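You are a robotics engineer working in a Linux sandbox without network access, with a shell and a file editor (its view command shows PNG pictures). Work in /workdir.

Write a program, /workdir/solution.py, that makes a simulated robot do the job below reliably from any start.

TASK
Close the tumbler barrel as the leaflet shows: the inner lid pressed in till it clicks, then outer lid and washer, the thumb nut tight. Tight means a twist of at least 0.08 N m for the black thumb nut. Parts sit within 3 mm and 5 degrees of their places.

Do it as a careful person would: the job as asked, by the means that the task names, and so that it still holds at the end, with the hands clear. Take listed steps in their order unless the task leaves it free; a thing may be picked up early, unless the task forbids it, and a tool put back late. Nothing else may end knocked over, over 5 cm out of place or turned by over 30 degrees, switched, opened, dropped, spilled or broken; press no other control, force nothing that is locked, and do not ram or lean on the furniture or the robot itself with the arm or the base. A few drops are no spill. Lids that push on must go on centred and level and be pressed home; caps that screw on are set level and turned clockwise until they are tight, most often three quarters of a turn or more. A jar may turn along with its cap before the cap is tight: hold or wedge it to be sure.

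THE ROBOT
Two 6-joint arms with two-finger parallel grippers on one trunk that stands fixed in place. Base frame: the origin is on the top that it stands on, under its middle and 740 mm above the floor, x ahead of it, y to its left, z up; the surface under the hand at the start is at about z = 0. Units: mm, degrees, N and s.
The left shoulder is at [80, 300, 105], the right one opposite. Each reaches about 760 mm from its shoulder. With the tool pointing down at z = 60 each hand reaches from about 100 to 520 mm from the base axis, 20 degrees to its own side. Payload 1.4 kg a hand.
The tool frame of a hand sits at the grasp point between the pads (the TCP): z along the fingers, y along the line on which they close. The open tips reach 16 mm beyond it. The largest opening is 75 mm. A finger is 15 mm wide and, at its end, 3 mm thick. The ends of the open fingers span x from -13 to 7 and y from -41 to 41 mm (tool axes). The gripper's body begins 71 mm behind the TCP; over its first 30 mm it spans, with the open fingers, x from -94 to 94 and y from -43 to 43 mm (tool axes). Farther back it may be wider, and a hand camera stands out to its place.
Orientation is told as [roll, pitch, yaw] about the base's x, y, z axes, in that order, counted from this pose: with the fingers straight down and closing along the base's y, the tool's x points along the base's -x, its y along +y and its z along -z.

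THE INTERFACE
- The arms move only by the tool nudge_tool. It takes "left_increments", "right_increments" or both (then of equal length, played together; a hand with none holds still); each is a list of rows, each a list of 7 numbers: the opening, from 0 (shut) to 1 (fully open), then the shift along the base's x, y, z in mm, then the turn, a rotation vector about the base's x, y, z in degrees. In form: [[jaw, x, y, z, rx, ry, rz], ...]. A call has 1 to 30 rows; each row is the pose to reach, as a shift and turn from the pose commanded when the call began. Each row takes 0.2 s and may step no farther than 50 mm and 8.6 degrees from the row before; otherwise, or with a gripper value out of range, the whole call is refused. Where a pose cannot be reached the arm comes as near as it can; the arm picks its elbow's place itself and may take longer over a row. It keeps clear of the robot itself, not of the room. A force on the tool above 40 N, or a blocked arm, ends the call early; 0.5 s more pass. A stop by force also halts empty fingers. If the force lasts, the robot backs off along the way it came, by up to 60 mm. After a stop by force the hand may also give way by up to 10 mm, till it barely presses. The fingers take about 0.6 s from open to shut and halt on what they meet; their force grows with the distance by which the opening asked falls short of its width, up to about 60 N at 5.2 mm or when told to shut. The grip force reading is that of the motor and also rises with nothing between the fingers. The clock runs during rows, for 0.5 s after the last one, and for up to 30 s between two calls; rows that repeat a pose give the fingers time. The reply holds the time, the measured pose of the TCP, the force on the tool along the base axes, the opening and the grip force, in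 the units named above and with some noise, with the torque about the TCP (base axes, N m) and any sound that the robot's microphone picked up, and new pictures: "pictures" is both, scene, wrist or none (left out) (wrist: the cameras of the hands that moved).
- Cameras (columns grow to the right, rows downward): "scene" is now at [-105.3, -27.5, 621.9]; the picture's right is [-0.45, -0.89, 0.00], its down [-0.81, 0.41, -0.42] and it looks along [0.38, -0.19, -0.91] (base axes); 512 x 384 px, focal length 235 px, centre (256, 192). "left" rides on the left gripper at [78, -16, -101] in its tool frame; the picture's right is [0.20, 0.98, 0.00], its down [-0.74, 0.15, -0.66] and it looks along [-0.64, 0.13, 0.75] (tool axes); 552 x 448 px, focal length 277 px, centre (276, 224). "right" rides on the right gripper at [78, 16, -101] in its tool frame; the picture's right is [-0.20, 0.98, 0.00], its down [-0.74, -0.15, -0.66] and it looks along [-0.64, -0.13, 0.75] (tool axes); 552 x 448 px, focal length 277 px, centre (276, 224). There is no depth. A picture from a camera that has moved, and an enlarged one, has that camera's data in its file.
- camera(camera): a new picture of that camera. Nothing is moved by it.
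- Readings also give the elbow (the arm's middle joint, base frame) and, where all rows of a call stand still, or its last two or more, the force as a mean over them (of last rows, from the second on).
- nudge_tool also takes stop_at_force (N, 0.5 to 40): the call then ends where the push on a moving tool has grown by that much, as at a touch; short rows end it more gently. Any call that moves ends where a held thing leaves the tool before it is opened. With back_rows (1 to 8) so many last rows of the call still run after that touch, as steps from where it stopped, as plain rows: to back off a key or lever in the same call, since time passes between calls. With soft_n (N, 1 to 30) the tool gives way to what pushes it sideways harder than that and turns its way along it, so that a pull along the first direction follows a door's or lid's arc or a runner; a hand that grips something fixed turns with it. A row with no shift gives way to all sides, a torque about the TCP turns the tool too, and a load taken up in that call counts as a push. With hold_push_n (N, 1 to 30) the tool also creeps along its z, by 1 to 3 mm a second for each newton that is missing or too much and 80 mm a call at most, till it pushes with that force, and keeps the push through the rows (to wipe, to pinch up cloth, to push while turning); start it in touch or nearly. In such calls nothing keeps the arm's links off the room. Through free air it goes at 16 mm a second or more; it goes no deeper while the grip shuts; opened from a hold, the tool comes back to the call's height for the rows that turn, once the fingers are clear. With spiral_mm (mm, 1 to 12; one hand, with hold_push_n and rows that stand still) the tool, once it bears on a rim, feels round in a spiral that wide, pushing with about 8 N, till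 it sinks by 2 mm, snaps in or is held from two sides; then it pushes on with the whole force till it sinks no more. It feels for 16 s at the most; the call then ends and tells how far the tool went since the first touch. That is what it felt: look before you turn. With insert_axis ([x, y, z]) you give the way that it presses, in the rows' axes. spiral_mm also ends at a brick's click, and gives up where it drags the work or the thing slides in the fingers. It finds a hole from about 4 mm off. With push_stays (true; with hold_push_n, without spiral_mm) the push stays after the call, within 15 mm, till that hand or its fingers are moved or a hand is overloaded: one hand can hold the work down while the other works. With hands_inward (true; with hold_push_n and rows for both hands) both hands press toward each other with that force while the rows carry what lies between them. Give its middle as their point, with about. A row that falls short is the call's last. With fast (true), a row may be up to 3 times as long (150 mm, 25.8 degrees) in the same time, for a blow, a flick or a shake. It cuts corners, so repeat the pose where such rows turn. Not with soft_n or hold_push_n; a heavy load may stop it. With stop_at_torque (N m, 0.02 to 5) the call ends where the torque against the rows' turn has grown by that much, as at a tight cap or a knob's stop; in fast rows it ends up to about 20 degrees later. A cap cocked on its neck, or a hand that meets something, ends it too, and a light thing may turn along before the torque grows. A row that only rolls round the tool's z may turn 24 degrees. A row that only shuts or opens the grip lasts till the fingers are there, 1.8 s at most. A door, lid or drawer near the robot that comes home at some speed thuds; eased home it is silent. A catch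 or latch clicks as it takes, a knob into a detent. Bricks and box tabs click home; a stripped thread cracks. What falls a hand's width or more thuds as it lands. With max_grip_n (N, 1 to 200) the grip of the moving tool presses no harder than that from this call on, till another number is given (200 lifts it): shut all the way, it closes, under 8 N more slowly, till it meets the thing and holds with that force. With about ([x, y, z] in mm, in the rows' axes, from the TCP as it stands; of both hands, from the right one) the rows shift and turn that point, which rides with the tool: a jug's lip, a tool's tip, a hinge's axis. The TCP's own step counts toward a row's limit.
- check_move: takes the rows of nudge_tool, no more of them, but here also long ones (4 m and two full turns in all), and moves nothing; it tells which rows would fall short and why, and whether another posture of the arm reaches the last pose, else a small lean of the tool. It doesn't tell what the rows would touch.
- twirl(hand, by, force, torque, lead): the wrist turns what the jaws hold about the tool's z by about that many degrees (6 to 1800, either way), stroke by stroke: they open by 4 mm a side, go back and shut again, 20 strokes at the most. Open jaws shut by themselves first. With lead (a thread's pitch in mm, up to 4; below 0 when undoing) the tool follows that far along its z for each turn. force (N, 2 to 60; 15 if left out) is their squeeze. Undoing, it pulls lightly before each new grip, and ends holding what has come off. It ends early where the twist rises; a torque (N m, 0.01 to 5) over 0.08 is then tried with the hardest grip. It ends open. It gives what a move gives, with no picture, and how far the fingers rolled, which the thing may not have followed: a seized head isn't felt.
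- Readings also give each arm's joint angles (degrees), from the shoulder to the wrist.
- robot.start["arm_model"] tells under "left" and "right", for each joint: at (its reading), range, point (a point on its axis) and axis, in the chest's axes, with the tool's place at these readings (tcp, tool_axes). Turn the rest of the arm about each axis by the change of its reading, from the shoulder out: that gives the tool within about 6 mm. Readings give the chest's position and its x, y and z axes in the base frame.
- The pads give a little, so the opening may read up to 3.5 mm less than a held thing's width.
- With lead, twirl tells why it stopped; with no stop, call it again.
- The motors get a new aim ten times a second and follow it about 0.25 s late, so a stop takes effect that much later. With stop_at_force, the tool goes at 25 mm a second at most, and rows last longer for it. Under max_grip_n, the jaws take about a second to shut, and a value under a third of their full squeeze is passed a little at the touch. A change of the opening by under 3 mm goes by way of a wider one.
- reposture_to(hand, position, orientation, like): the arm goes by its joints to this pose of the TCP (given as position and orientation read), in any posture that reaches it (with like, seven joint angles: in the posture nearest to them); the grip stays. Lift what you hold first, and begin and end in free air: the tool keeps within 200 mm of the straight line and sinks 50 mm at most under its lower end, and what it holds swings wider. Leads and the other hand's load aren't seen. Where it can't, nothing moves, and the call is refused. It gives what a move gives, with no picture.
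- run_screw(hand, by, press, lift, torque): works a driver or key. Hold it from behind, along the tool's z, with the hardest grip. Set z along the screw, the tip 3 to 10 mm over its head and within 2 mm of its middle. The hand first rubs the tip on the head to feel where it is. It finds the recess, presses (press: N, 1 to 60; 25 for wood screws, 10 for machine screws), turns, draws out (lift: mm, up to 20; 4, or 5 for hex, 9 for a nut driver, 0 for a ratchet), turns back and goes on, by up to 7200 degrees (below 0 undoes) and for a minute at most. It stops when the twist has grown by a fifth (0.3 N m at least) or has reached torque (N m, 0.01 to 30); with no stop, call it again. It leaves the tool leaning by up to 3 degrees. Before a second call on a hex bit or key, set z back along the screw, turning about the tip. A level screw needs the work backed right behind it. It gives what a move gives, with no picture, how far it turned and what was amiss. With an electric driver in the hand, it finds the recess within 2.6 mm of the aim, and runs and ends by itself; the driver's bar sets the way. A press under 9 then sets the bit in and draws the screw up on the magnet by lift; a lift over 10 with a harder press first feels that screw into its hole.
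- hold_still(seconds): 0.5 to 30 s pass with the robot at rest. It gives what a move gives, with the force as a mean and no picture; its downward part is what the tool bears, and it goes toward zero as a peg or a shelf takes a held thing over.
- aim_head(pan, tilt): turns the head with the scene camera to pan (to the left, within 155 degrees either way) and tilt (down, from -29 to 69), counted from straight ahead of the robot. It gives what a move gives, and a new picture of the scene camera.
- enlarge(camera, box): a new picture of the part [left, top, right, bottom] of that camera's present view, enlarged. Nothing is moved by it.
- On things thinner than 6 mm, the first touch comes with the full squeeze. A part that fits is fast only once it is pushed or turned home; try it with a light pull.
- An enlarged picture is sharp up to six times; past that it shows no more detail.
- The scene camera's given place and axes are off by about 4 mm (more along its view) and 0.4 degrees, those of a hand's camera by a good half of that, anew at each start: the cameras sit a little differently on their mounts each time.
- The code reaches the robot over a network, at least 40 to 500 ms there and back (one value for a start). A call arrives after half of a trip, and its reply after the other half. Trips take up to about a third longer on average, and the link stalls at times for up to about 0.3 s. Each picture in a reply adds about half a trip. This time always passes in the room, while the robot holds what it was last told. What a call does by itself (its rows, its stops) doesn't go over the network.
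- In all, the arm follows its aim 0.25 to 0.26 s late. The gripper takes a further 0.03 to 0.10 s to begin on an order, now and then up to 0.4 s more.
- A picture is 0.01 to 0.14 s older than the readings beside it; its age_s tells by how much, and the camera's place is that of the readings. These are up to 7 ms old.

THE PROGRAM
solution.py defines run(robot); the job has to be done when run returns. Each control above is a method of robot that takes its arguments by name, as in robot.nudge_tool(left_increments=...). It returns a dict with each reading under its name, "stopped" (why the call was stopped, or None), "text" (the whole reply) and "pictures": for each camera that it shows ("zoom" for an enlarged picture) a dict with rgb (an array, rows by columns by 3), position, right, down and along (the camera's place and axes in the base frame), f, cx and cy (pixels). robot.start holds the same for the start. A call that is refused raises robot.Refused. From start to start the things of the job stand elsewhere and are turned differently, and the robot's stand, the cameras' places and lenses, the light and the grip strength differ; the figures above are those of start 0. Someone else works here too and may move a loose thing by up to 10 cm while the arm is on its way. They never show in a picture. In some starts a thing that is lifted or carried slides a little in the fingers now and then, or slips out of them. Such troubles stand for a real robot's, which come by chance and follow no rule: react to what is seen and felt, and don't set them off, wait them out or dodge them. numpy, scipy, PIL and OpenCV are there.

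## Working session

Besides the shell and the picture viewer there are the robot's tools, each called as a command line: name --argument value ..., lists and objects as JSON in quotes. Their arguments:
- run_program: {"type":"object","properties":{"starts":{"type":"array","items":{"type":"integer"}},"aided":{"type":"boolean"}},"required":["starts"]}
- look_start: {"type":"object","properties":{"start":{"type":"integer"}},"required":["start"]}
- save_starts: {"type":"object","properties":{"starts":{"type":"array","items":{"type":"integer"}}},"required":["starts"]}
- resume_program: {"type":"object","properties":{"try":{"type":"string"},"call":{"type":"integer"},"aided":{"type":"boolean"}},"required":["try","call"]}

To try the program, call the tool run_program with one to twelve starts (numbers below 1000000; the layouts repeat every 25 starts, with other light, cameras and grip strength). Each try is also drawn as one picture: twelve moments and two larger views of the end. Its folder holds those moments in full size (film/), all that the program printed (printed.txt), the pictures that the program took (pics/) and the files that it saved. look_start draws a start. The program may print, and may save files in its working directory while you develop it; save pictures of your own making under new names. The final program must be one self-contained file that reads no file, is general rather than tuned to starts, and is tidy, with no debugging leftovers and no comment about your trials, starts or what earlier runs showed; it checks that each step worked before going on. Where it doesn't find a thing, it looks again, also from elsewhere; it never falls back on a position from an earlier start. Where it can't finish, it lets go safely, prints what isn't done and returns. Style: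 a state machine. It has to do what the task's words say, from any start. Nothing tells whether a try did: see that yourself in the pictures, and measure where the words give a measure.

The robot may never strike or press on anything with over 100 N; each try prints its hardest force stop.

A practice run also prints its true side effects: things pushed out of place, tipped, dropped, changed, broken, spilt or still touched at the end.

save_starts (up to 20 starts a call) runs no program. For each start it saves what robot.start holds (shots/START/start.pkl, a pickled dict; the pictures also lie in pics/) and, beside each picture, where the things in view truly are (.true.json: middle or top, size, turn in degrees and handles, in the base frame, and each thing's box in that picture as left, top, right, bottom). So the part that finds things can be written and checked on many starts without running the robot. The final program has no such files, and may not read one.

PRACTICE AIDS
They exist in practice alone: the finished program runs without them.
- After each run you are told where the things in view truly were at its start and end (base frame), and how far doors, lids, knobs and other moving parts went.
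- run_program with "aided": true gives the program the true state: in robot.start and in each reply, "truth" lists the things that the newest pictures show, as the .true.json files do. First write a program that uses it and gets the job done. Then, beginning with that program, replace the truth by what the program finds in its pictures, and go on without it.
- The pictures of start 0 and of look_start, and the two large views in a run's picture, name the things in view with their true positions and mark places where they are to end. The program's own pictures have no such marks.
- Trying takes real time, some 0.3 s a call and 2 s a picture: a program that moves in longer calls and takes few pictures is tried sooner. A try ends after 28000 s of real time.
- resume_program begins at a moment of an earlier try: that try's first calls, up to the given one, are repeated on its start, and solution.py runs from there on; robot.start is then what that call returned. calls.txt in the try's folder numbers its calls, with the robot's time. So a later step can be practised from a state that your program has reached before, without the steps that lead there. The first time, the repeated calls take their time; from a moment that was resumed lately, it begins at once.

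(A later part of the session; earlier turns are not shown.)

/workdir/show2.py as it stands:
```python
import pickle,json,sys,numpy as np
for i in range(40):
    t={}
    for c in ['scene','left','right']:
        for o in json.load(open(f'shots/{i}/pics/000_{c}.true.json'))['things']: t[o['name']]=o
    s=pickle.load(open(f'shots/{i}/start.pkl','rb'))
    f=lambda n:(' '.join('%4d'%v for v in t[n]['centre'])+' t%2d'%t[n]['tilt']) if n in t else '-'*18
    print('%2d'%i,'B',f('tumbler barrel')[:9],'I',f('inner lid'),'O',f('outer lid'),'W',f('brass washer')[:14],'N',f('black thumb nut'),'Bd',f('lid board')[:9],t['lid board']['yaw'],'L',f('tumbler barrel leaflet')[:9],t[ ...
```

View /workdir/v/a.png

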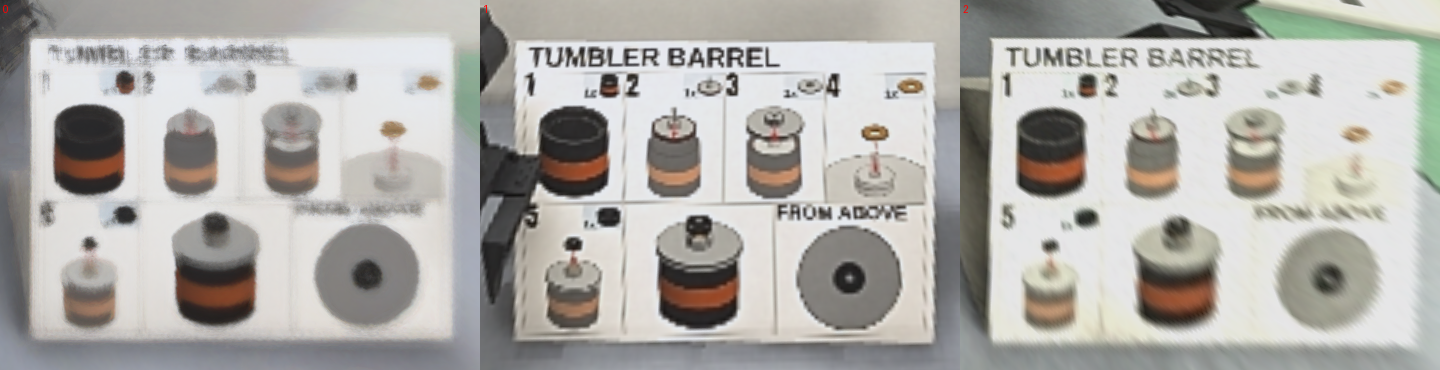

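```bash
cd /workdir && ls -la . src runs && cat src/a_head.py src/b_vision.py
```

```text
.:
total 120
drwxr-xr-x  8 agent agent  4096 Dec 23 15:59 .
drwxr-xr-x 22 root  root   4096 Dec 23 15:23 ..
-rw-r--r--  1 agent agent  2291 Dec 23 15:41 calib.py
-rw-r--r--  1 agent agent   599 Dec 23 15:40 dev.py
-rw-r--r--  1 agent agent  1277 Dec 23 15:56 exp.py
-rwxr-xr-x  1 agent agent    81 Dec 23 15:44 mk.sh
-rw-r--r--  1 agent agent   774 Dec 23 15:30 mont.py
drwxr-xr-x  2 agent agent  4096 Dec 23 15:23 pics
drwxr-xr-x 10 agent agent  4096 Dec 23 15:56 runs
drwxr-xr-x 42 agent agent  4096 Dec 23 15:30 shots
-rw-r--r--  1 agent agent   637 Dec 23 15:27 show.py
-rw-r--r--  1 agent agent   668 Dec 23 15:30 show2.py
-rw-r--r--  1 agent agent 21311 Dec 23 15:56 solution.py
drwxr-xr-x  2 agent agent  4096 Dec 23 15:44 src
drwxr-xr-x  3 agent agent  4096 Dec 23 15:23 start0
-rw-r--r--  1 agent agent   523 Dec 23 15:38 t1.py
-rw-r--r--  1 agent agent   882 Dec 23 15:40 t2.py
-rw-r--r--  1 agent agent  1334 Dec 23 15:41 t3.py
-rw-r--r--  1 agent agent  2434 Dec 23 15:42 t4.py
-rw-r--r--  1 agent agent  1428 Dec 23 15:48 t5.py
-rw-r--r--  1 agent agent  3092 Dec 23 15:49 t6.py
-rw-r--r--  1 agent agent  1032 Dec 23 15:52 t7.py
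-rw-r--r--  1 agent agent  2558 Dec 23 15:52 t8.py
-rw-r--r--  1 agent agent   842 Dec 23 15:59 t9.py
drwxr-xr-x  2 agent agent  4096 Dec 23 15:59 v

runs:
total 40
drwxr-xr-x 10 agent agent 4096 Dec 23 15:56 .
drwxr-xr-x  8 agent agent 4096 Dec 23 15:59 ..
drwxr-xr-x  4 agent agent 4096 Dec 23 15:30 003_start4
drwxr-xr-x  4 agent agent 4096 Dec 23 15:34 004_start3
drwxr-xr-x  4 agent agent 4096 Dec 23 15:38 005_start3
drwxr-xr-x  4 agent agent 4096 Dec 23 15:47 006_start28
drwxr-xr-x  4 agent agent 4096 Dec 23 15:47 006_start3
drwxr-xr-x  4 agent agent 4096 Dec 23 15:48 006_start7
drwxr-xr-x  4 agent agent 4096 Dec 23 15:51 007_start3
drwxr-xr-x  4 agent agent 4096 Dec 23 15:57 008_start4

src:
total 40
drwxr-xr-x 2 agent agent  4096 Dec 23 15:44 .
drwxr-xr-x 8 agent agent  4096 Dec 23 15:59 ..
-rw-r--r-- 1 agent agent  1084 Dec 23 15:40 a_head.py
-rw-r--r-- 1 agent agent 12282 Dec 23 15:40 b_vision.py
-rw-r--r-- 1 agent agent  1215 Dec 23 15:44 c_shapes.py
-rw-r--r-- 1 agent agent  3443 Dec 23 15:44 d_kin.py
-rw-r--r-- 1 agent agent  1654 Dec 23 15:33 exp_base.py
-rw-r--r-- 1 agent agent  2010 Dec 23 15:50 exp_move.py
import cv2
import numpy as np
from scipy.spatial.transform import Rotation

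UP = np.array([0.0, 0.0, 1.0])
DOWN = np.diag([-1.0, 1.0, -1.0])       # tool axes with the fingers straight down


def unit(v):
    v = np.asarray(v, float)
    return v / max(np.linalg.norm(v), 1e-12)


def norm(v):
    return float(np.linalg.norm(v))


def turn(vector):
    """Rotation matrix of a rotation vector in degrees."""
    return Rotation.from_rotvec(np.radians(vector)).as_matrix()


def turn_vector(matrix):
    return np.degrees(Rotation.from_matrix(matrix).as_rotvec())


def angle(a, b):
    return float(np.degrees(np.arctan2(norm(np.cross(a, b)), np.dot(a, b))))


def swing(a, b):
    """The shortest rotation that takes direction a to direction b."""
    return turn(unit(np.cross(a, b)) * angle(a, b))


def across(axis):
    """Two unit vectors at right angles to the axis and to each other."""
    u = unit(np.cross([0.0, 1.0, 0.0] if abs(axis[1]) < 0.9 else [1.0, 0.0, 0.0], axis))
    return u, np.cross(axis, u)


def wrap(degrees):
    return (degrees + 180.0) % 360.0 - 180.0


# ---------------------------------------------------------------- pictures

class View:
    """A picture with its camera; `frame` (axes, origin) moves the camera into another frame."""

    def __init__(self, picture, frame=None):
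        self.rgb = np.asarray(picture["rgb"])[:, :, :3].astype(np.float32)
        self.pos = np.array(picture["position"], float)
        axes = np.array([picture["right"], picture["down"], picture["along"]], float)
        self.axes = Rotation.from_matrix(axes).as_matrix()
        if frame is not None:
            self.pos = frame[0] @ self.pos + frame[1]
            self.axes = self.axes @ frame[0].T
        self.f = float(picture["f"])
        self.centre = np.array([picture["cx"], picture["cy"]], float) - 0.5
        self.size = np.array(self.rgb.shape[1::-1])
        self.blocked = None
        self.cache = {}

    def project(self, points):
        local = (np.asarray(points, float) - self.pos) @ self.axes.T
        return local[..., :2] / np.maximum(local[..., 2:], 1.0) * self.f + self.centre

    def depth(self, point):
        return float((np.asarray(point) - self.pos) @ self.axes[2])

    def scale(self, point):
        """Pixels per mm at a point."""
        return self.f / max(self.depth(point), 1.0)

    def ray(self, pixels):
        xy = (np.asarray(pixels, float) - self.centre) / self.f
        return np.concatenate([xy, np.ones_like(xy[..., :1])], -1) @ self.axes

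    def on_level(self, pixels, z):
        ray = self.ray(pixels)
        return self.pos + ray * (z - self.pos[2]) / np.minimum(ray[..., 2:], -1e-3)

    def shows(self, pixels, margin=2):
        ok = ((pixels >= margin) & (pixels <= self.size - 1 - margin)).all(-1)
        if self.blocked is not None:
            index = np.clip(np.rint(pixels), 0, self.size - 1).astype(int)
            ok &= self.blocked[index[..., 1], index[..., 0]] == 0
        return ok

    def blurred(self, sigma):
        sigma = round(sigma, 1)
        if sigma not in self.cache:
            self.cache[sigma] = cv2.GaussianBlur(self.rgb, (0, 0), sigma)
        return self.cache[sigma]

    def sample(self, pixels, sigma=0.7):
        flat = np.asarray(pixels, np.float32).reshape(-1, 2)
        padded = np.zeros((-(-len(flat) // 1024) * 1024, 2), np.float32)
        padded[:len(flat)] = flat
        out = cv2.remap(self.blurred(sigma), padded.reshape(-1, 1024, 2), None, cv2.INTER_LINEAR,
                        borderMode=cv2.BORDER_REPLICATE)
        return out.reshape(-1, 3)[:len(flat)].reshape(np.shape(pixels)[:-1] + (3,))


def step_strength(kind, inside, outside):
    """How well the colour step across an edge agrees with the kind of edge, relative to the light."""
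    step = outside - inside
    light = 0.5 * (outside + inside).mean(-1) + 25.0
    if kind == "any":
        return np.linalg.norm(step, axis=-1) / (1.7 * light)
    if kind in ("dark", "bright"):
        return step.mean(-1) / light * (1 if kind == "dark" else -1)
    red = (step[..., 0] - step[..., 1]) / light
    if kind == "red":
        return -red + 0.15 * np.abs(step.mean(-1)) / light
    if kind == "to red":
        return 0.7 * red - 0.4 * step[..., 1] / light
    warm = (step[..., 0] - step[..., 2]) / light
    return warm * (0.5 if kind == "to orange" else -0.5)


class Shape:
    """A round part. Rings are (radius, height, arc, kind of edge, weight); the arc is 'near', 'far' or
    'all' as seen by the camera. Sides are (radius, bottom, top, kind, weight); solids hide what is behind."""

    def __init__(self, name, radius, height, rings, sides=(), solids=()):
        self.name, self.radius, self.height = name, radius, height
        self.rings, self.sides, self.solids = list(rings), list(sides), list(solids)

    def outline(self, eye, density=1.0):
        """Edge points seen from `eye` (part's frame): points, points a bit outside, kinds, weights, edges."""
        bearing, distance = np.arctan2(eye[1], eye[0]), max(np.hypot(eye[0], eye[1]), 1e-6)
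        points, tangents, outward, kinds, weights, edges = [], [], [], [], [], []

        def add(p, t, o, kind, weight, edge):
            points.append(p), tangents.append(t), outward.append(o)
            kinds.extend([kind] * len(p)), weights.extend([weight] * len(p)), edges.extend([edge] * len(p))

        for edge, (r, z, arc, kind, weight) in enumerate(self.rings):
            count = max(int(density * (28 + 110 * r / self.radius)), 8)
            a = (np.arange(count) + 0.5) * 2 * np.pi / count
            facing = np.cos(a) - r / distance
            a = bearing + a[{"all": a >= 0, "near": facing > 0.06, "far": facing < -0.03}[arc]]
            radial = np.stack([np.cos(a), np.sin(a), 0 * a], 1)
            add(radial * r + UP * z, np.cross(UP, radial), radial, kind, weight, edge)
        for edge, (r, z0, z1, kind, weight) in enumerate(self.sides, len(self.rings)):
            if distance > 1.15 * r:
                z = np.linspace(z0, z1, max(int(density * 14), 3))
                for a in bearing + np.arccos(r / distance) * np.array([1, -1]):
                    radial = np.tile([np.cos(a), np.sin(a), 0.0], (len(z), 1))
                    add(radial * r + np.outer(z, UP), np.tile(UP, (len(z), 1)), radial, kind, weight, edge)
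        points = np.concatenate(points)
        seen = np.ones(len(points), bool)
        ray = eye - points
        for r, z0, z1 in self.solids:
            rise = np.where(np.abs(ray[:, 2]) < 1e-6, 1e-6, ray[:, 2])
            enter, leave = np.sort([(z0 + 0.3 - points[:, 2]) / rise, (z1 - 0.3 - points[:, 2]) / rise], 0)
            nearest = -(points[:, :2] * ray[:, :2]).sum(1) / np.maximum((ray[:, :2] ** 2).sum(1), 1e-9)
            t = np.clip(nearest, np.maximum(enter, 0), np.maximum(leave, 0))
            seen &= (leave <= 0) | (np.linalg.norm(points[:, :2] + ray[:, :2] * t[:, None], axis=1) > r - 0.3)
        return (points[seen], np.concatenate(tangents)[seen], np.concatenate(outward)[seen],
                np.array(kinds)[seen], np.array(weights)[seen], np.array(edges)[seen])


class Sighting:
    """Where a round part is: the middle of its foot, its axis, and how well the picture bears that out."""

    def __init__(self, foot, axis=UP, support=0.0, seen=1.0):
        self.foot, self.axis = np.array(foot, float), unit(axis)
        self.support, self.seen = support, seen

    def at(self, height):
        return self.foot + self.axis * height

    def moved(self, axes, origin):
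        return Sighting(axes @ self.foot + origin, axes @ self.axis, self.support, self.seen)


def edge_points(view, shape, pose, density=1.0):
    """The part's edges in the picture: points, pixels, outward normals, kinds, weights, edge numbers."""
    basis = np.array([*across(pose.axis), pose.axis])
    local, tangent, outward, kinds, weights, edges = shape.outline(basis @ (view.pos - pose.foot), density)
    points = pose.foot + local @ basis
    pixels = view.project(points)
    along = view.project(points + 0.1 * tangent @ basis) - pixels
    normals = along[:, ::-1] * [1, -1] / np.maximum(np.linalg.norm(along, axis=1, keepdims=True), 1e-9)
    normals *= np.sign((normals * (view.project(points + 0.1 * outward @ basis) - pixels)).sum(1))[:, None]
    return points, pixels, normals, kinds, weights, edges


def find_edges(view, pixels, normals, kinds, reach):
    """Along each normal the best edge within `reach` pixels: its offset and its strength."""
    sigma = max(0.8, reach / 9.0)
    pace = max(0.5, reach / 16.0)
    gap = max(int(round(1.1 * sigma / pace)), 1)
    count = int(np.ceil(reach / pace)) + gap + 1
    offsets = np.arange(-count, count + 1) * pace
    line = pixels[:, None] + offsets[None, :, None] * normals[:, None]
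    side = normals[:, None, ::-1] * [1.5, -1.5]
    colours = sum(view.sample(line + k * side, sigma) for k in (-1, 0, 1)) / 3
    strength = np.zeros((len(pixels), len(offsets) - 2 * gap))
    for kind in set(kinds):
        rows = kinds == kind
        strength[rows] = step_strength(kind, colours[rows, :-2 * gap], colours[rows, 2 * gap:])
    offsets = offsets[gap + 1:-gap - 1]
    left, middle, right = strength[:, :-2], strength[:, 1:-1], strength[:, 2:]
    merit = np.where((middle >= left) & (middle >= right) & (middle > 0), middle, 0.0)
    best = (merit * np.exp(-(offsets / reach) ** 2)).argmax(1)
    rows = np.arange(len(pixels))
    a, b, c = left[rows, best], middle[rows, best], right[rows, best]
    shift = np.clip(0.5 * (a - c) / np.minimum(a - 2 * b + c, -1e-9), -0.5, 0.5)
    return offsets[best] + shift * pace, merit[rows, best]


def fit_shape(view, shape, pose, reach=4.0, tilt_doubt=10.0, depth_doubt=30.0):
    """Draws the part's edges onto those of the picture, from `reach` mm off down to a pixel."""
    start, px = pose, view.scale(pose.foot)
    fine = max(2.0, 0.45 * px)
    sight = unit(pose.foot - view.pos)
    steps = list(np.geomspace(max(reach * px, fine), fine, 7)) + [fine, fine]
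    support = seen = 0.0
    for span in steps:
        points, pixels, normals, kinds, weights, _ = edge_points(view, shape, pose)
        shown = view.shows(pixels, 3)
        if shown.sum() < 15:
            return Sighting(pose.foot, pose.axis, 0.0, 0.0)
        seen = weights[shown].sum() / weights.sum()
        points, pixels, normals, kinds, weights = (x[shown] for x in (points, pixels, normals, kinds, weights))
        offset, strength = find_edges(view, pixels, normals, kinds, span)
        u, v = across(pose.axis)
        pivot = points.mean(0)
        moves = [np.tile(e, (len(points), 1)) for e in np.eye(3)]
        moves += [np.cross(np.radians(e), points - pivot) for e in (u, v)]
        jacobian = np.stack([((view.project(points + 0.01 * m) - pixels) * normals).sum(1) * 100 for m in moves], 1)
        lean = np.degrees(np.cross(pose.axis, start.axis))
        prior = np.zeros((3, 5))
        prior[0, :3], prior[1, 3], prior[2, 4] = sight / depth_doubt, 1 / tilt_doubt, 1 / tilt_doubt
        wanted = np.array([(start.foot - pose.foot) @ sight / depth_doubt,
                           lean @ u / tilt_doubt, lean @ v / tilt_doubt])
        trust = weights * np.clip(strength / 0.12, 0, 1) / (0.5 * span) ** 2
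        change = np.zeros(5)
        for width in (0.7, 0.4, 0.25, 0.2):
            w = trust / (1 + ((offset - jacobian @ change) / (width * span)) ** 2) ** 2
            change = np.linalg.solve((jacobian.T * w) @ jacobian + prior.T @ prior + 1e-4 * np.eye(5),
                                     (jacobian.T * w) @ offset + prior.T @ wanted)
        rotation = turn(change[3] * u + change[4] * v)
        pose = Sighting(pivot + rotation @ (pose.foot - pivot) + change[:3], rotation @ pose.axis)
        close = np.exp(-((offset - jacobian @ change) / (0.45 * fine)) ** 2)
        support = float((weights * close * np.clip(strength / 0.06, 0, 1)).sum() / weights.sum())
    return Sighting(pose.foot, pose.axis, support, seen)


def likely_places(view, shape, pose, spread, pace, count=3, rises=(0.0,)):
    """Slides the part's outline over its own level, `spread` mm each way; gives the best places."""
    points, pixels, normals, kinds, weights, _ = edge_points(view, shape, pose, 0.45)
    sigma = max(0.8, 0.5 * pace * view.scale(pose.foot))
    u, v = across(pose.axis)
    grid = np.arange(-spread, spread + 0.01, pace)
    sight = unit(view.pos - pose.foot)
    shifts = (grid[:, None, None] * u + grid[None, :, None] * v).reshape(-1, 3)
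    shifts = np.concatenate([shifts + sight * rise for rise in rises])
    pixels = view.project(points[None] + shifts[:, None])
    inside, outside = (view.sample(pixels + side * 1.2 * sigma * normals, sigma) for side in (-1, 1))
    strength = np.zeros(pixels.shape[:2])
    for kind in set(kinds):
        rows = kinds == kind
        strength[:, rows] = step_strength(kind, inside[:, rows], outside[:, rows])
    shown = view.shows(pixels) * weights
    score = (np.tanh(strength / 0.25) * shown).sum(1) / (0.7 * shown.sum(1) + 0.3 * weights.sum())
    places = []
    for _ in range(count):
        best = score.argmax()
        places.append(Sighting(pose.foot + shifts[best], pose.axis, float(score[best])))
        apart = np.cross(shifts - shifts[best], sight)
        score[np.linalg.norm(apart, axis=1) < 2.5 * pace] = -9
    return places
```

```bash
cd /workdir && cat src/c_shapes.py src/d_kin.py src/exp_base.py src/exp_move.py mk.sh dev.py mont.py
```

```text
BARREL = Shape("barrel", 42, 80,
               rings=[(42, 78.9, "far", "dark", 1), (42, 2.1, "near", "dark", 0.4),
                      (42.2, 25.5, "near", "orange", 1), (42.2, 49.5, "near", "to orange", 1),
                      (32, 68, "far", "dark", 0.5), (37, 78.4, "far", "dark", 0.3)],
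               sides=[(42, 54, 78, "dark", 1)])
INNER = Shape("inner lid", 36.5, 44,
              rings=[(33, 6, "all", "to red", 1), (36.3, 4.8, "far", "red", 0.7), (36.2, 0.6, "near", "red", 0.4),
                     (9, 6, "near", "dark", 0.6), (9, 16.8, "near", "bright", 0.6)],
              solids=[(9, 6, 17), (3.7, 17, 44)])
OUTER = Shape("outer lid", 45.5, 19,
              rings=[(45.3, 8.4, "far", "any", 1), (45.3, 8.4, "near", "bright", 1), (13.7, 19, "far", "any", 0.4),
                     (13.6, 19, "near", "bright", 0.5), (3.6, 18.8, "all", "dark", 0.7)])
WASHER = Shape("washer", 10, 2,
               rings=[(9.5, 1.8, "far", "any", 1), (9.7, 1.2, "near", "any", 1), (3.35, 1.3, "all", "any", 1)])
NUT = Shape("thumb nut", 14, 14,
            rings=[(13.6, 13.5, "far", "dark", 1), (13.4, 4.5, "near", "dark", 1), (3.15, 14, "all", "dark", 1)],
            sides=[(13.6, 5, 13, "dark", 0.5)])

# ---------------------------------------------------------------- arm geometry

ARM_AXIS = {"left": np.array([60.0, 300.0, 0.0]), "right": np.array([60.0, -300.0, 0.0])}
SHOULDER = np.array([20.0, 0.0, 105.0])
UPPER_ARM, FOREARM, FOREARM_BEND, WRIST_LINK = 264.0, 252.25, 103.76, 74.0
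WRIST_TO_TCP = np.array([44.0, 0.0, 166.3])
# Joints: bearing of the arm's plane, shoulder, elbow, wrist pitch, sideways lean, roll.
JOINT_LOW = np.array([-140.0, -60.0, 8.0, -85.0, -85.0, -116.0])
JOINT_HIGH = np.array([140.0, 112.0, 170.0, 87.0, 85.0, 116.0])


def spin(axis, degrees):
    """Rotation matrices about base axis 0, 1 or 2."""
    a = np.radians(np.asarray(degrees, float))
    i, j = (axis + 1) % 3, (axis + 2) % 3
    m = np.zeros(a.shape + (3, 3))
    m[..., axis, axis] = 1
    m[..., i, i] = m[..., j, j] = np.cos(a)
    m[..., j, i], m[..., i, j] = np.sin(a), -np.sin(a)
    return m


def forward(side, joints):
    """Tool axes, TCP, and the shoulder, elbow and wrist points, for one or many sets of joints."""
    q = np.moveaxis(np.asarray(joints, float), -1, 0)
    plane = spin(2, q[0])
    shoulder = ARM_AXIS[side] + plane @ SHOULDER
    elbow = shoulder + (plane @ spin(1, q[1]))[..., 2] * UPPER_ARM
    wrist = elbow + (plane @ spin(1, q[1] + q[2] - FOREARM_BEND))[..., 0] * FOREARM
    link = plane @ spin(1, q[1] + q[2] + q[3] - 180)
    axes = link @ spin(0, q[4]) @ spin(2, q[5]) @ DOWN
    return axes, wrist - link[..., 2] * WRIST_LINK + axes @ WRIST_TO_TCP, (shoulder, elbow, wrist)


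def inverse(side, axes, tcp):
    """Joints for one or many tool poses; NaN where the arm is too short."""
    centre = tcp - axes @ WRIST_TO_TCP - ARM_AXIS[side]
    bearing = np.degrees(np.arctan2(centre[..., 1], centre[..., 0]))
    m = spin(2, -bearing) @ axes @ DOWN
    pitch = np.arctan2(m[..., 0, 2], m[..., 2, 2])
    lean = -np.degrees(np.arcsin(np.clip(m[..., 1, 2], -1, 1)))
    roll = np.degrees(np.arctan2(m[..., 1, 0], m[..., 1, 1]))
    out = np.hypot(centre[..., 0], centre[..., 1]) + WRIST_LINK * np.sin(pitch) - SHOULDER[0]
    up = centre[..., 2] + WRIST_LINK * np.cos(pitch) - SHOULDER[2]
    span = np.hypot(out, up)
    with np.errstate(invalid="ignore", divide="ignore"):
        shoulder = np.arctan2(out, up) - np.arccos((UPPER_ARM ** 2 + span ** 2 - FOREARM ** 2) / (2 * UPPER_ARM * span))
    rise = np.degrees(np.arctan2(up - UPPER_ARM * np.cos(shoulder), out - UPPER_ARM * np.sin(shoulder)))
    shoulder, arm = np.degrees(shoulder), FOREARM_BEND - rise
    return np.stack([bearing, shoulder, arm - shoulder, np.degrees(pitch) + 180 - arm, lean, roll], -1)


def joint_room(joints):
    """Degrees to the nearest joint limit; negative beyond it or out of reach."""
    return np.nan_to_num(np.minimum(joints - JOINT_LOW, JOINT_HIGH - joints).min(-1), nan=-99.0)


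def hand_balls(side, opening):
    """Balls (x, y, z, radius) in the tool frame that cover the hand and its camera."""
    y, eye = opening / 2, 16 if side == "right" else -16
    finger = [(0, y + 2, 11, 5), (-2, y + 6, -6, 10), (-6, y + 12, -28, 16), (-10, y + 17, -52, 22),
              (-45, y + 17, -62, 22), (-70, y + 17, -66, 20), (-20, 25, -85, 25), (-68, 25, -85, 26)]
    body = [(-44, 0, -120, 36), (-44, 0, -165, 45), (-44, 0, -205, 45), (-80, 0, -110, 20),
            (15, eye / 2, -125, 12), (45, eye, -115, 12), (82, eye, -104, 21)]
    return np.array(finger + [(x, -y, z, r) for x, y, z, r in finger] + body, float)

import numpy as np, pickle, cv2
from scipy.spatial.transform import Rotation as Rot
DOWN=np.diag([-1.,1.,-1.])
def rmat(o): return Rot.from_euler('xyz',o,degrees=True).as_matrix()@DOWN
def proj(p,X):
    d=np.array(X)-p['position']; z=d@p['along']
    return p['cx']+p['f']*(d@p['right'])/z, p['cy']+p['f']*(d@p['down'])/z, z
LOG=[]
def log(tag,r):
    LOG.append((tag,r)); return r
def dump():
    pickle.dump(LOG,open('log.pkl','wb'))
class A:
    def __init__(s,robot,h):
        s.r=robot;s.h=h;s.last=robot.start;s.jaw=1.0
    @property
    def p(s): return np.array(s.last[s.h+'_position'])
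    @property
    def R(s): return rmat(s.last[s.h+'_orientation'])
    def rows(s,rows,**k):
        s.last=s.r.nudge_tool(**{s.h+'_increments':[[float(x) for x in r] for r in rows]},**k); return s.last
    def rel(s,d,rv=(0,0,0),step=25,hold=0,**k):
        d=np.array(d,float);rv=np.array(rv,float)
        n=int(max(1,np.ceil(np.linalg.norm(d)/step),np.ceil(np.linalg.norm(rv)/7)))
        return s.rows([[s.jaw,*(d*min(i,n)/n),*(rv*min(i,n)/n)] for i in range(1,n+1+hold)],**k)
    def go(s,p,o,it=1,**k):
        for i in range(it):
            R=rmat(o) if np.ndim(o)==1 else o
            s.rel(np.array(p)-s.p,Rot.from_matrix(R@s.R.T).as_rotvec(degrees=True),**k)
            print(' go',np.round(s.p-p,1),np.round(Rot.from_matrix(s.R@R.T).as_rotvec(degrees=True),1),s.last[s.h+'_ft_force'],s.last['stopped'])
        return s.last
def zoom(robot,cam,pic,X,rad):
    u,v,z=proj(pic,X); h=rad*pic['f']/z
    H,W=pic['rgb'].shape[:2]; w=h*W/H
    return robot.enlarge(camera=cam,box=[int(max(0,u-w)),int(max(0,v-h)),int(min(W,u+w)),int(min(H,v+h))])
import pickle
def rmat(o): return Rotation.from_euler('xyz',o,degrees=True).as_matrix()@DOWN
LOG=[]
def log(tag,r):
    LOG.append((tag,r)); return r
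def dump():
    pickle.dump(LOG,open('log.pkl','wb'))
def truth(r):
    return {o['name']:o for o in r['truth']}
def clearance(side,q,T):
    R,p,(s,e,w)=forward(side,q); B=hand_balls(side,75)
    P=p[:,None]+np.einsum('nij,kj->nki',R,B[:,:3]); P=np.concatenate([P,w[:,None],(w+e)[:,None]/2],1); r=np.r_[B[:,3],45,40]
    L=T['tumbler barrel leaflet']; l=(P-np.array(L['centre'])*[1,1,0])@turn([0,0,L['yaw']])
    d=np.max([abs(l[...,0])-210,-(l[...,1]+96.5)*.866+l[...,2]*.5,l[...,1]-100,l[...,2]-265],0)
    d=np.minimum(d,P[...,2]-50)
    b=np.array(T['tumbler barrel']['centre']); d=np.minimum(d,np.maximum(np.linalg.norm(P[...,:2]-b[:2],axis=-1)-42,P[...,2]-75))
    d=np.minimum(d,np.linalg.norm(P[...,:2],axis=-1)-30)
    d=np.minimum(d,np.linalg.norm(P[...,:2]-ARM_AXIS[side][:2],axis=-1)-40)
    return (d-r).min(1)
class A:
    def __init__(s,robot,h):
        s.r=robot;s.h=h;s.last=robot.start;s.jaw=1.0
    @property
    def p(s): return np.array(s.last[s.h+'_position'])
    @property
    def R(s): return rmat(s.last[s.h+'_orientation'])
    @property
    def q(s): return inverse(s.h,s.R,s.p)
    def rows(s,rows,**k):
        s.last=s.r.nudge_tool(**{s.h+'_increments':[[float(x) for x in r] for r in rows]},**k); return s.last
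    def goq(s,q):
        for n in range(2,31):
            R,p,_=forward(s.h,np.linspace(s.q,q,n+1))
            if np.linalg.norm(np.diff(p,axis=0),axis=1).max()<35 and max(norm(turn_vector(a@b.T)) for a,b in zip(R[1:],R[:-1]))<8: break
        return s.rows([[s.jaw,*(p[i]-p[0]),*turn_vector(R[i]@R[0].T)] for i in range(1,n+1)])
    def go(s,p,R):
        for i in range(2): s.goq(inverse(s.h,R,np.array(p,float)))
def zoom(robot,cam,v,X,rad):
    u,w=v.project(X); h=rad*v.scale(X); W,H=v.size; k=h*W/H
    return robot.enlarge(camera=cam,box=[int(max(0,u-k)),int(max(0,w-h)),int(min(W,u+k)),int(min(H,w+h))])
#!/bin/bash
cd /workdir; cat src/[a-d]_*.py src/exp_move.py exp.py > solution.py
import pickle,glob,json,sys,os,time
for f in sorted(glob.glob('/workdir/src/[a-z]_*.py')): exec(compile(open(f).read(),f,'exec'))
from mont import mont
def draw(view,shape,pose,col=(0,255,0),img=None):
    im=view.rgb.astype(np.uint8).copy() if img is None else img
    _,px,n,k,w,e=edge_points(view,shape,pose,0.7)
    for p in px:
        cv2.circle(im,(int(p[0]*16),int(p[1]*16)),14,col,-1,cv2.LINE_AA,4)
    return im
def loadpic(f):
    p=json.load(open(f.replace('.png','.json'))); p['rgb']=cv2.imread(f)[:,:,::-1].copy(); return p
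np.set_printoptions(precision=2,suppress=True,linewidth=170)
import sys,numpy as np
from PIL import Image, ImageDraw
def mont(files,out,cols=3,scale=1.0,labels=None):
    ims=[Image.open(f).convert('RGB') if isinstance(f,str) else Image.fromarray(f) for f in files]
    w=max(i.width for i in ims);h=max(i.height for i in ims)
    w=int(w*scale);h=int(h*scale)
    rows=(len(ims)+cols-1)//cols
    M=Image.new('RGB',(cols*w,rows*h))
    for k,i in enumerate(ims):
        i=i.resize((int(i.width*scale),int(i.height*scale)),Image.LANCZOS)
        d=ImageDraw.Draw(i); d.text((3,3),str(labels[k] if labels else (files[k][-30:] if isinstance(files[k],str) else k)),fill=(255,0,0))
        M.paste(i,((k%cols)*w,(k//cols)*h))
    M.save(out)
if __name__=='__main__':
    mont(sys.argv[4:],sys.argv[1],int(sys.argv[2]),float(sys.argv[3]))
```

```bash
cd /workdir && python3 show2.py; cat t8.py; cat shots/0/pics/*scene*.true.json | head -c 3000
```

```text
 0 B  117  -50 I  265 -209   31 t 0 O  349 -360   19 t 0 W -------------- N   30 -148    7 t 0 Bd  309 -268 -39.0 L  418    5 -55.0 f 234.8 276.8
 1 B  220  138 I  205    1   31 t 0 O  232 -212   17 t10 W  114  -48   18 N   63  130    7 t 0 Bd  173  -93 -85.0 L  440   52 -95.0 f 201.0 276.8
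 2 B  117  -57 I  306 -167   31 t 0 O  406 -384   16 t 8 W -------------- N  288 -466    7 t 0 Bd  321 -279 -43.0 L  372    7 -43.0 f 242.4 276.8
 3 B  126  -47 I  284 -166   31 t 0 O  297 -297   19 t 0 W  227 -254   18 N  432 -414    7 t 0 Bd  300 -266 -57.0 L  386   11 -51.0 f 260.3 276.8
 4 B  175  212 I  242  -51   31 t 0 O  234 -195   19 t 0 W  117  -52   18 N  281   93    7 t 0 Bd  179  -93 -81.0 L  436   63 -89.0 f 221.1 276.8
 5 B  111  -68 I  224 -148   28 t10 O  411 -350   16 t 8 W -------------- N  335 -160    7 t 0 Bd  286 -289 -37.0 L  394    9 -47.0 f 221.5 276.8
 6 B  132  -68 I  320 -273   31 t 0 O  358 -413   18 t11 W  235 -296   18 N  434 -340   16 t 0 Bd  309 -303 -53.0 L  395   17 -41.0 f 263.2 276.8
 7 B   94  -95 I  318 -208   31 t 0 O  403 -283   19 t 0 W  238 -314   18 N  232 -163    7 t 0 Bd  311 -304 -40.0 L  368   21 -45.0 f 262.4 276.8
 8 B   82  -66 I  298 -161   31 t 0 O  413 -309   19 t 0 W -------------- N  368 -385   16 t 0 Bd  329 -296 -38.0 L  403   14 -38.0 f 193.0 276.8
 9 B  183  -90 I  320 -169   31 t 0 O  326 -329   19 t 0 W -------------- N  304 -431   16 t 0 Bd  306 -295 -46.0 L  370    7 -48.0 f 210.1 276.8
10 B  107  -76 I  308 -236   31 t 0 O  463 -418   15 t 7 W -------------- N ------------------ Bd  309 -369 -49.0 L  368  -50 -42.0 f 210.8 276.8
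11 B  124 -107 I  257 -188   31 t 0 O  405 -278   19 t 0 W -------------- N  335 -387   16 t 0 Bd  311 -310 -30.0 L  400   14 -42.0 f 205.8 276.8
12 B  184 -131 I  276 -242   31 t 0 O  403 -383   17 t 9 W  220 -322   18 N  319 -134    7 t 0 Bd  294 -315 -42.0 L  374    8 -47.0 f 258.6 276.8
13 B    9 -151 I  231 -132   31 t 0 O  337 -244   19 t 0 W -------------- N   63   54    7 t 0 Bd  264 -224 -33.0 L  338   63 -50.0 f 197.1 276.8
14 B   89  -88 I  304 -214   31 t 0 O  404 -337   19 t 0 W  226 -313   18 N  321 -400   16 t 0 Bd  300 -305 -41.0 L  379  -25 -46.0 f 261.3 276.8
15 B   90 -127 I  253 -178   31 t 0 O  346 -302   19 t 0 W -------------- N  389 -455    7 t 0 Bd  303 -270 -53.0 L  372  -14 -46.0 f 211.1 276.8
16 B  214  184 I   71  116   22 t 0 O  209 -234   15 t 8 W  132  -49   18 N  278   59    7 t 0 Bd  188  -97 -88.0 L  419   59 -87.0 f 213.8 276.8
17 B  179  223 I  271   17   30 t15 O  153 -125   19 t 0 W  109  -20   18 N  289  -56    7 t 0 Bd  164  -70 -90.0 L  443   93 -83.0 f 233.8 276.8
18 B  196  -90 I  265 -232   31 t 0 O  436 -370   15 t 7 W -------------- N   24 -127    7 t 0 Bd  299 -311 -52.0 L  382   19 -47.0 f 200.7 276.8
19 B  280  -95 I  487 -119   31 t 0 O  599 -127   19 t 0 W  448 -210   18 N  217 -192    7 t 0 Bd  490 -149 8.0 L  339  135 12.0 f 240.2 276.8
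20 B  194  238 I  216   29   31 t 0 O  185 -139   19 t 0 W  122  -33   18 N   71   89    7 t 0 Bd  181  -79 -85.0 L  444   85 -91.0 f 247.5 276.8
21 B  245 -227 I  358 -128   31 t 0 O  568 -103   19 t 0 W  414 -198   18 N  480 -289    7 t 0 Bd  469 -147 -5.0 L  319   96 2.0 f 250.2 276.8
22 B  179 -205 I  316 -158   22 t 0 O  601 -117   19 t 0 W  428 -204   18 N  555 -272   11 t39 Bd  484 -155 -7.0 L  313  115 -2.0 f 230.1 276.8
23 B  198  161 I  204   14   31 t 0 O  201 -186   19 t 0 W -------------- N  124   37    9 t23 Bd  165  -87 -89.0 L  402   94 -94.0 f 200.6 276.8
24 B  117  -67 I  244 -226   31 t 0 O  413 -388   19 t 0 W -------------- N ------------------ Bd  323 -310 -62.0 L  396    3 -43.0 f 205.5 276.8
25 B  117  -50 I  265 -209   31 t 0 O  349 -360   19 t 0 W  236 -280   18 N   30 -148    7 t 0 Bd  309 -268 -39.0 L  418    5 -55.0 f 256.9 276.8
26 B  220  138 I  205    1   31 t 0 O  232 -212   17 t10 W  114  -48   18 N   63  130    7 t 0 Bd  173  -93 -85.0 L  440   52 -95.0 f 255.4 276.8
27 B  117  -57 I  306 -167   31 t 0 O  406 -384   16 t 8 W  247 -285   18 N  288 -466    7 t 0 Bd  321 -279 -43.0 L  372    7 -43.0 f 259.7 276.8
28 B  126  -47 I  284 -166   31 t 0 O  297 -297   19 t 0 W -------------- N  432 -414    7 t 0 Bd  300 -266 -57.0 L  386   11 -51.0 f 241.9 276.8
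29 B  175  212 I  242  -51   31 t 0 O  234 -195   19 t 0 W -------------- N  281   93    7 t 0 Bd  179  -93 -81.0 L  436   63 -89.0 f 208.9 276.8
30 B  111  -68 I  224 -148   28 t10 O  411 -350   16 t 8 W  213 -302   18 N  335 -160    7 t 0 Bd  286 -289 -37.0 L  394    9 -47.0 f 242.9 276.8
31 B  132  -68 I  320 -273   31 t 0 O  358 -413   18 t11 W -------------- N  434 -340   16 t 0 Bd  309 -303 -53.0 L  395   17 -41.0 f 232.1 276.8
32 B   94  -95 I  318 -208   31 t 0 O  403 -283   19 t 0 W -------------- N  232 -163    7 t 0 Bd  311 -304 -40.0 L  368   21 -45.0 f 239.5 276.8
33 B   82  -66 I  298 -161   31 t 0 O  413 -309   19 t 0 W -------------- N  368 -385   16 t 0 Bd  329 -296 -38.0 L  403   14 -38.0 f 222.9 276.8
34 B  183  -90 I  320 -169   31 t 0 O  326 -329   19 t 0 W -------------- N  304 -431   16 t 0 Bd  306 -295 -46.0 L  370    7 -48.0 f 217.0 276.8
35 B  107  -76 I  308 -236   31 t 0 O  463 -418   15 t 7 W -------------- N ------------------ Bd  309 -369 -49.0 L  368  -50 -42.0 f 205.9 276.8
36 B  124 -107 I  257 -188   31 t 0 O  405 -278   19 t 0 W -------------- N  335 -387   16 t 0 Bd  311 -310 -30.0 L  400   14 -42.0 f 206.4 276.8
37 B  184 -131 I  276 -242   31 t 0 O  403 -383   17 t 9 W -------------- N  319 -134    7 t 0 Bd  294 -315 -42.0 L  374    8 -47.0 f 258.0 276.8
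38 B    9 -151 I  231 -132   31 t 0 O  337 -244   19 t 0 W -------------- N   63   54    7 t 0 Bd  264 -224 -33.0 L  338   63 -50.0 f 198.9 276.8
39 B   89  -88 I  304 -214   31 t 0 O  404 -337   19 t 0 W -------------- N  321 -400   16 t 0 Bd  300 -305 -41.0 L  379  -25 -46.0 f 245.1 276.8
exec(open('dev.py').read())
MA={'right':Rotation.from_matrix(np.array([[-.203,.9792,0],[-.7386,-.1531,-.6566],[-.6429,-.1332,.7543]])).as_matrix()}
MA['left']=MA['right']*np.array([[-1,1,-1],[1,-1,1],[1,-1,1]])
MP={'right':np.array([78.25,16.2,-100.05]),'left':np.array([78.25,-16.2,-100.05])}
V=[]
for i in range(40):
    s=pickle.load(open(f'shots/{i}/start.pkl','rb'))
    for h in MA:
        v=View(s['pictures'][h]); v.axes=MA[h]; V.append((v,h,s[h+'_grip_width'],len(V)))
L=pickle.load(open('runs/007_start3/log.pkl','rb'))
for k,w in [(0,75),(5,38.1)]:
    v=View(L[k][1]['pictures']['zoom']); v.axes=MA['right']; V.append((v,'right',w,7))
th=np.array([-16.5,-7,-31,-22.5,12,9,3.])
def segs(th):
    return [((th[0],0,-1),(th[1],0,10),(-1,-1,1)),((th[2],0,-25),(th[3],0,-8),(-1,-1,0)),((-4,0,th[4]),(4,0,th[4]),(0,0,1)),((6.5,th[5],-15),(6.5,th[6],8),(0,1,0))]
def pts(th,w):
    P=[];T=[];O=[]
    for s in (1,-1):
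        for a,b,o in segs(th):
            a=np.array(a,float);b=np.array(b,float);t=np.linspace(0,1,10)[:,None]
            P.append((a+(b-a)*t+[0,w/2,0])*[1,s,1]);T.append(np.tile(unit(b-a)*[1,s,1],(10,1)));O.append(np.tile(np.array(o)*[1,s,1],(10,1)))
    return map(np.concatenate,(P,T,O))
M=np.zeros((80,3))
for it,span in enumerate([6,5,4,3,2,1.5,1,1,1,1]):
    J=[];R=[];W=[]
    for v,h,w,i in V:
        v.pos=MP[h]+M[i]; P,T,O=pts(th,w); px=v.project(P); al=v.project(P+.1*T)-px; n=al[:,::-1]*[1,-1]; n/=np.linalg.norm(n,axis=1)[:,None]
        n*=np.sign((n*(v.project(P+.1*O)-px)).sum(1))[:,None]; sc=v.scale(P[0])
        off,st=find_edges(v,px,n,np.array(['dark']*len(P)),span*sc)
        j=np.zeros((len(P),7+240))
        for k in range(7):
            P2,_,_=pts(th+np.eye(7)[k]*.01,w); j[:,k]=((v.project(P2)-px)*n).sum(1)*100
        for k in range(3): j[:,7+3*i+k]=-((v.project(P+np.eye(3)[k]*.01)-px)*n).sum(1)*100
        J.append(j/sc);R.append(off/sc);W.append(np.clip(st/.2,0,1)*v.shows(px)*(10 if v.f>300 else 1))
    J,R,W=map(np.concatenate,(J,R,W)); x=np.zeros(247); Pr=np.r_[np.zeros(7)+(1e3 if it<2 else 1e-4),np.ones(240)*0.01]
    for c in (1,.5,.3,.2):
        w=W/(1+((R-J@x)/(c*span))**2)**2
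        x=np.linalg.solve((J.T*w)@J+np.diag(Pr),(J.T*w)@R-np.r_[np.zeros(7),0.01*M.ravel()])
    th+=x[:7]; M+=x[7:].reshape(-1,3)
print(th,np.median(abs(R)),M[::2].mean(0),M[1::2].mean(0),M.std(0)); print(M[6:8],M[56:58],M[14:16]); print(np.abs(M).max(0),np.median(M,0))
r=R[:6400].reshape(80,2,4,10); print(np.median(r[::2],(0,3)),np.median(r[1::2],(0,3)))
print(np.median(R[6400:].reshape(2,2,4,10),3))
{"time_s": 0.0, "things": [{"name": "tumbler barrel", "centre": [117.0, -50.0, 40.0], "size": [84.0, 84.0, 80.0], "yaw": -1.0, "tilt": 0, "foot_top_z": [0.0, 80.0], "box": [210, 194, 245, 234]}, {"name": "outer lid", "centre": [349.0, -360.0, 19.0], "size": [91.0, 91.0, 19.0], "yaw": 153.0, "tilt": 0, "foot_top_z": [9.0, 28.0], "box": [272, 109, 300, 131]}, {"name": "inner lid", "centre": [265.0, -209.0, 31.0], "size": [73.0, 73.0, 44.0], "yaw": -158.0, "tilt": 0, "foot_top_z": [9.0, 53.0], "box": [245, 145, 269, 166]}, {"name": "black thumb nut", "centre": [30.0, -148.0, 7.0], "size": [28.0, 27.0, 14.0], "yaw": 144.0, "tilt": 0, "foot_top_z": [0.0, 14.0], "box": [271, 225, 281, 236]}, {"name": "lid board", "centre": [309.0, -268.0, 9.0], "size": [230.0, 200.0, 17.0], "yaw": -39.0, "tilt": 0, "foot_top_z": [0.0, 17.0], "box": [228, 109, 302, 176]}, {"name": "tumbler barrel leaflet", "centre": [418.0, 5.0, 133.0], "size": [420.0, 193.0, 265.0], "yaw": -55.0, "tilt": 0, "foot_top_z": [0.0, 265.0], "box": [47, 20, 235, 214]}, {"name": "purple display cloth", "centre": [769.0, -435.0, 16.0], "corners": [[711.0, -484.0, 1.0], [823.0, -519.0, 1.0], [832.0, -357.0, 9.0], [762.0, -341.0, 1.0]], "top_z": 53.0, "own_corners": [[742.0, -444.0, 1.0], [823.0, -519.0, 1.0], [773.0, -512.0, 3.0], [800.0, -359.0, 1.0]], "lies_open": 0.31, "box": [227, 32, 271, 54]}, {"name": "yellow dusting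 cloth", "centre": [654.0, -635.0, 21.0], "corners": [[571.0, -598.0, 4.0], [696.0, -710.0, 5.0], [713.0, -610.0, 22.0], [579.0, -561.0, 1.0]], "top_z": 55.0, "own_corners": [[682.0, -577.0, 1.0], [717.0, -674.0, 1.0], [644.0, -680.0, 1.0], [579.0, -561.0, 1.0]], "lies_open": 0.22}]}
```

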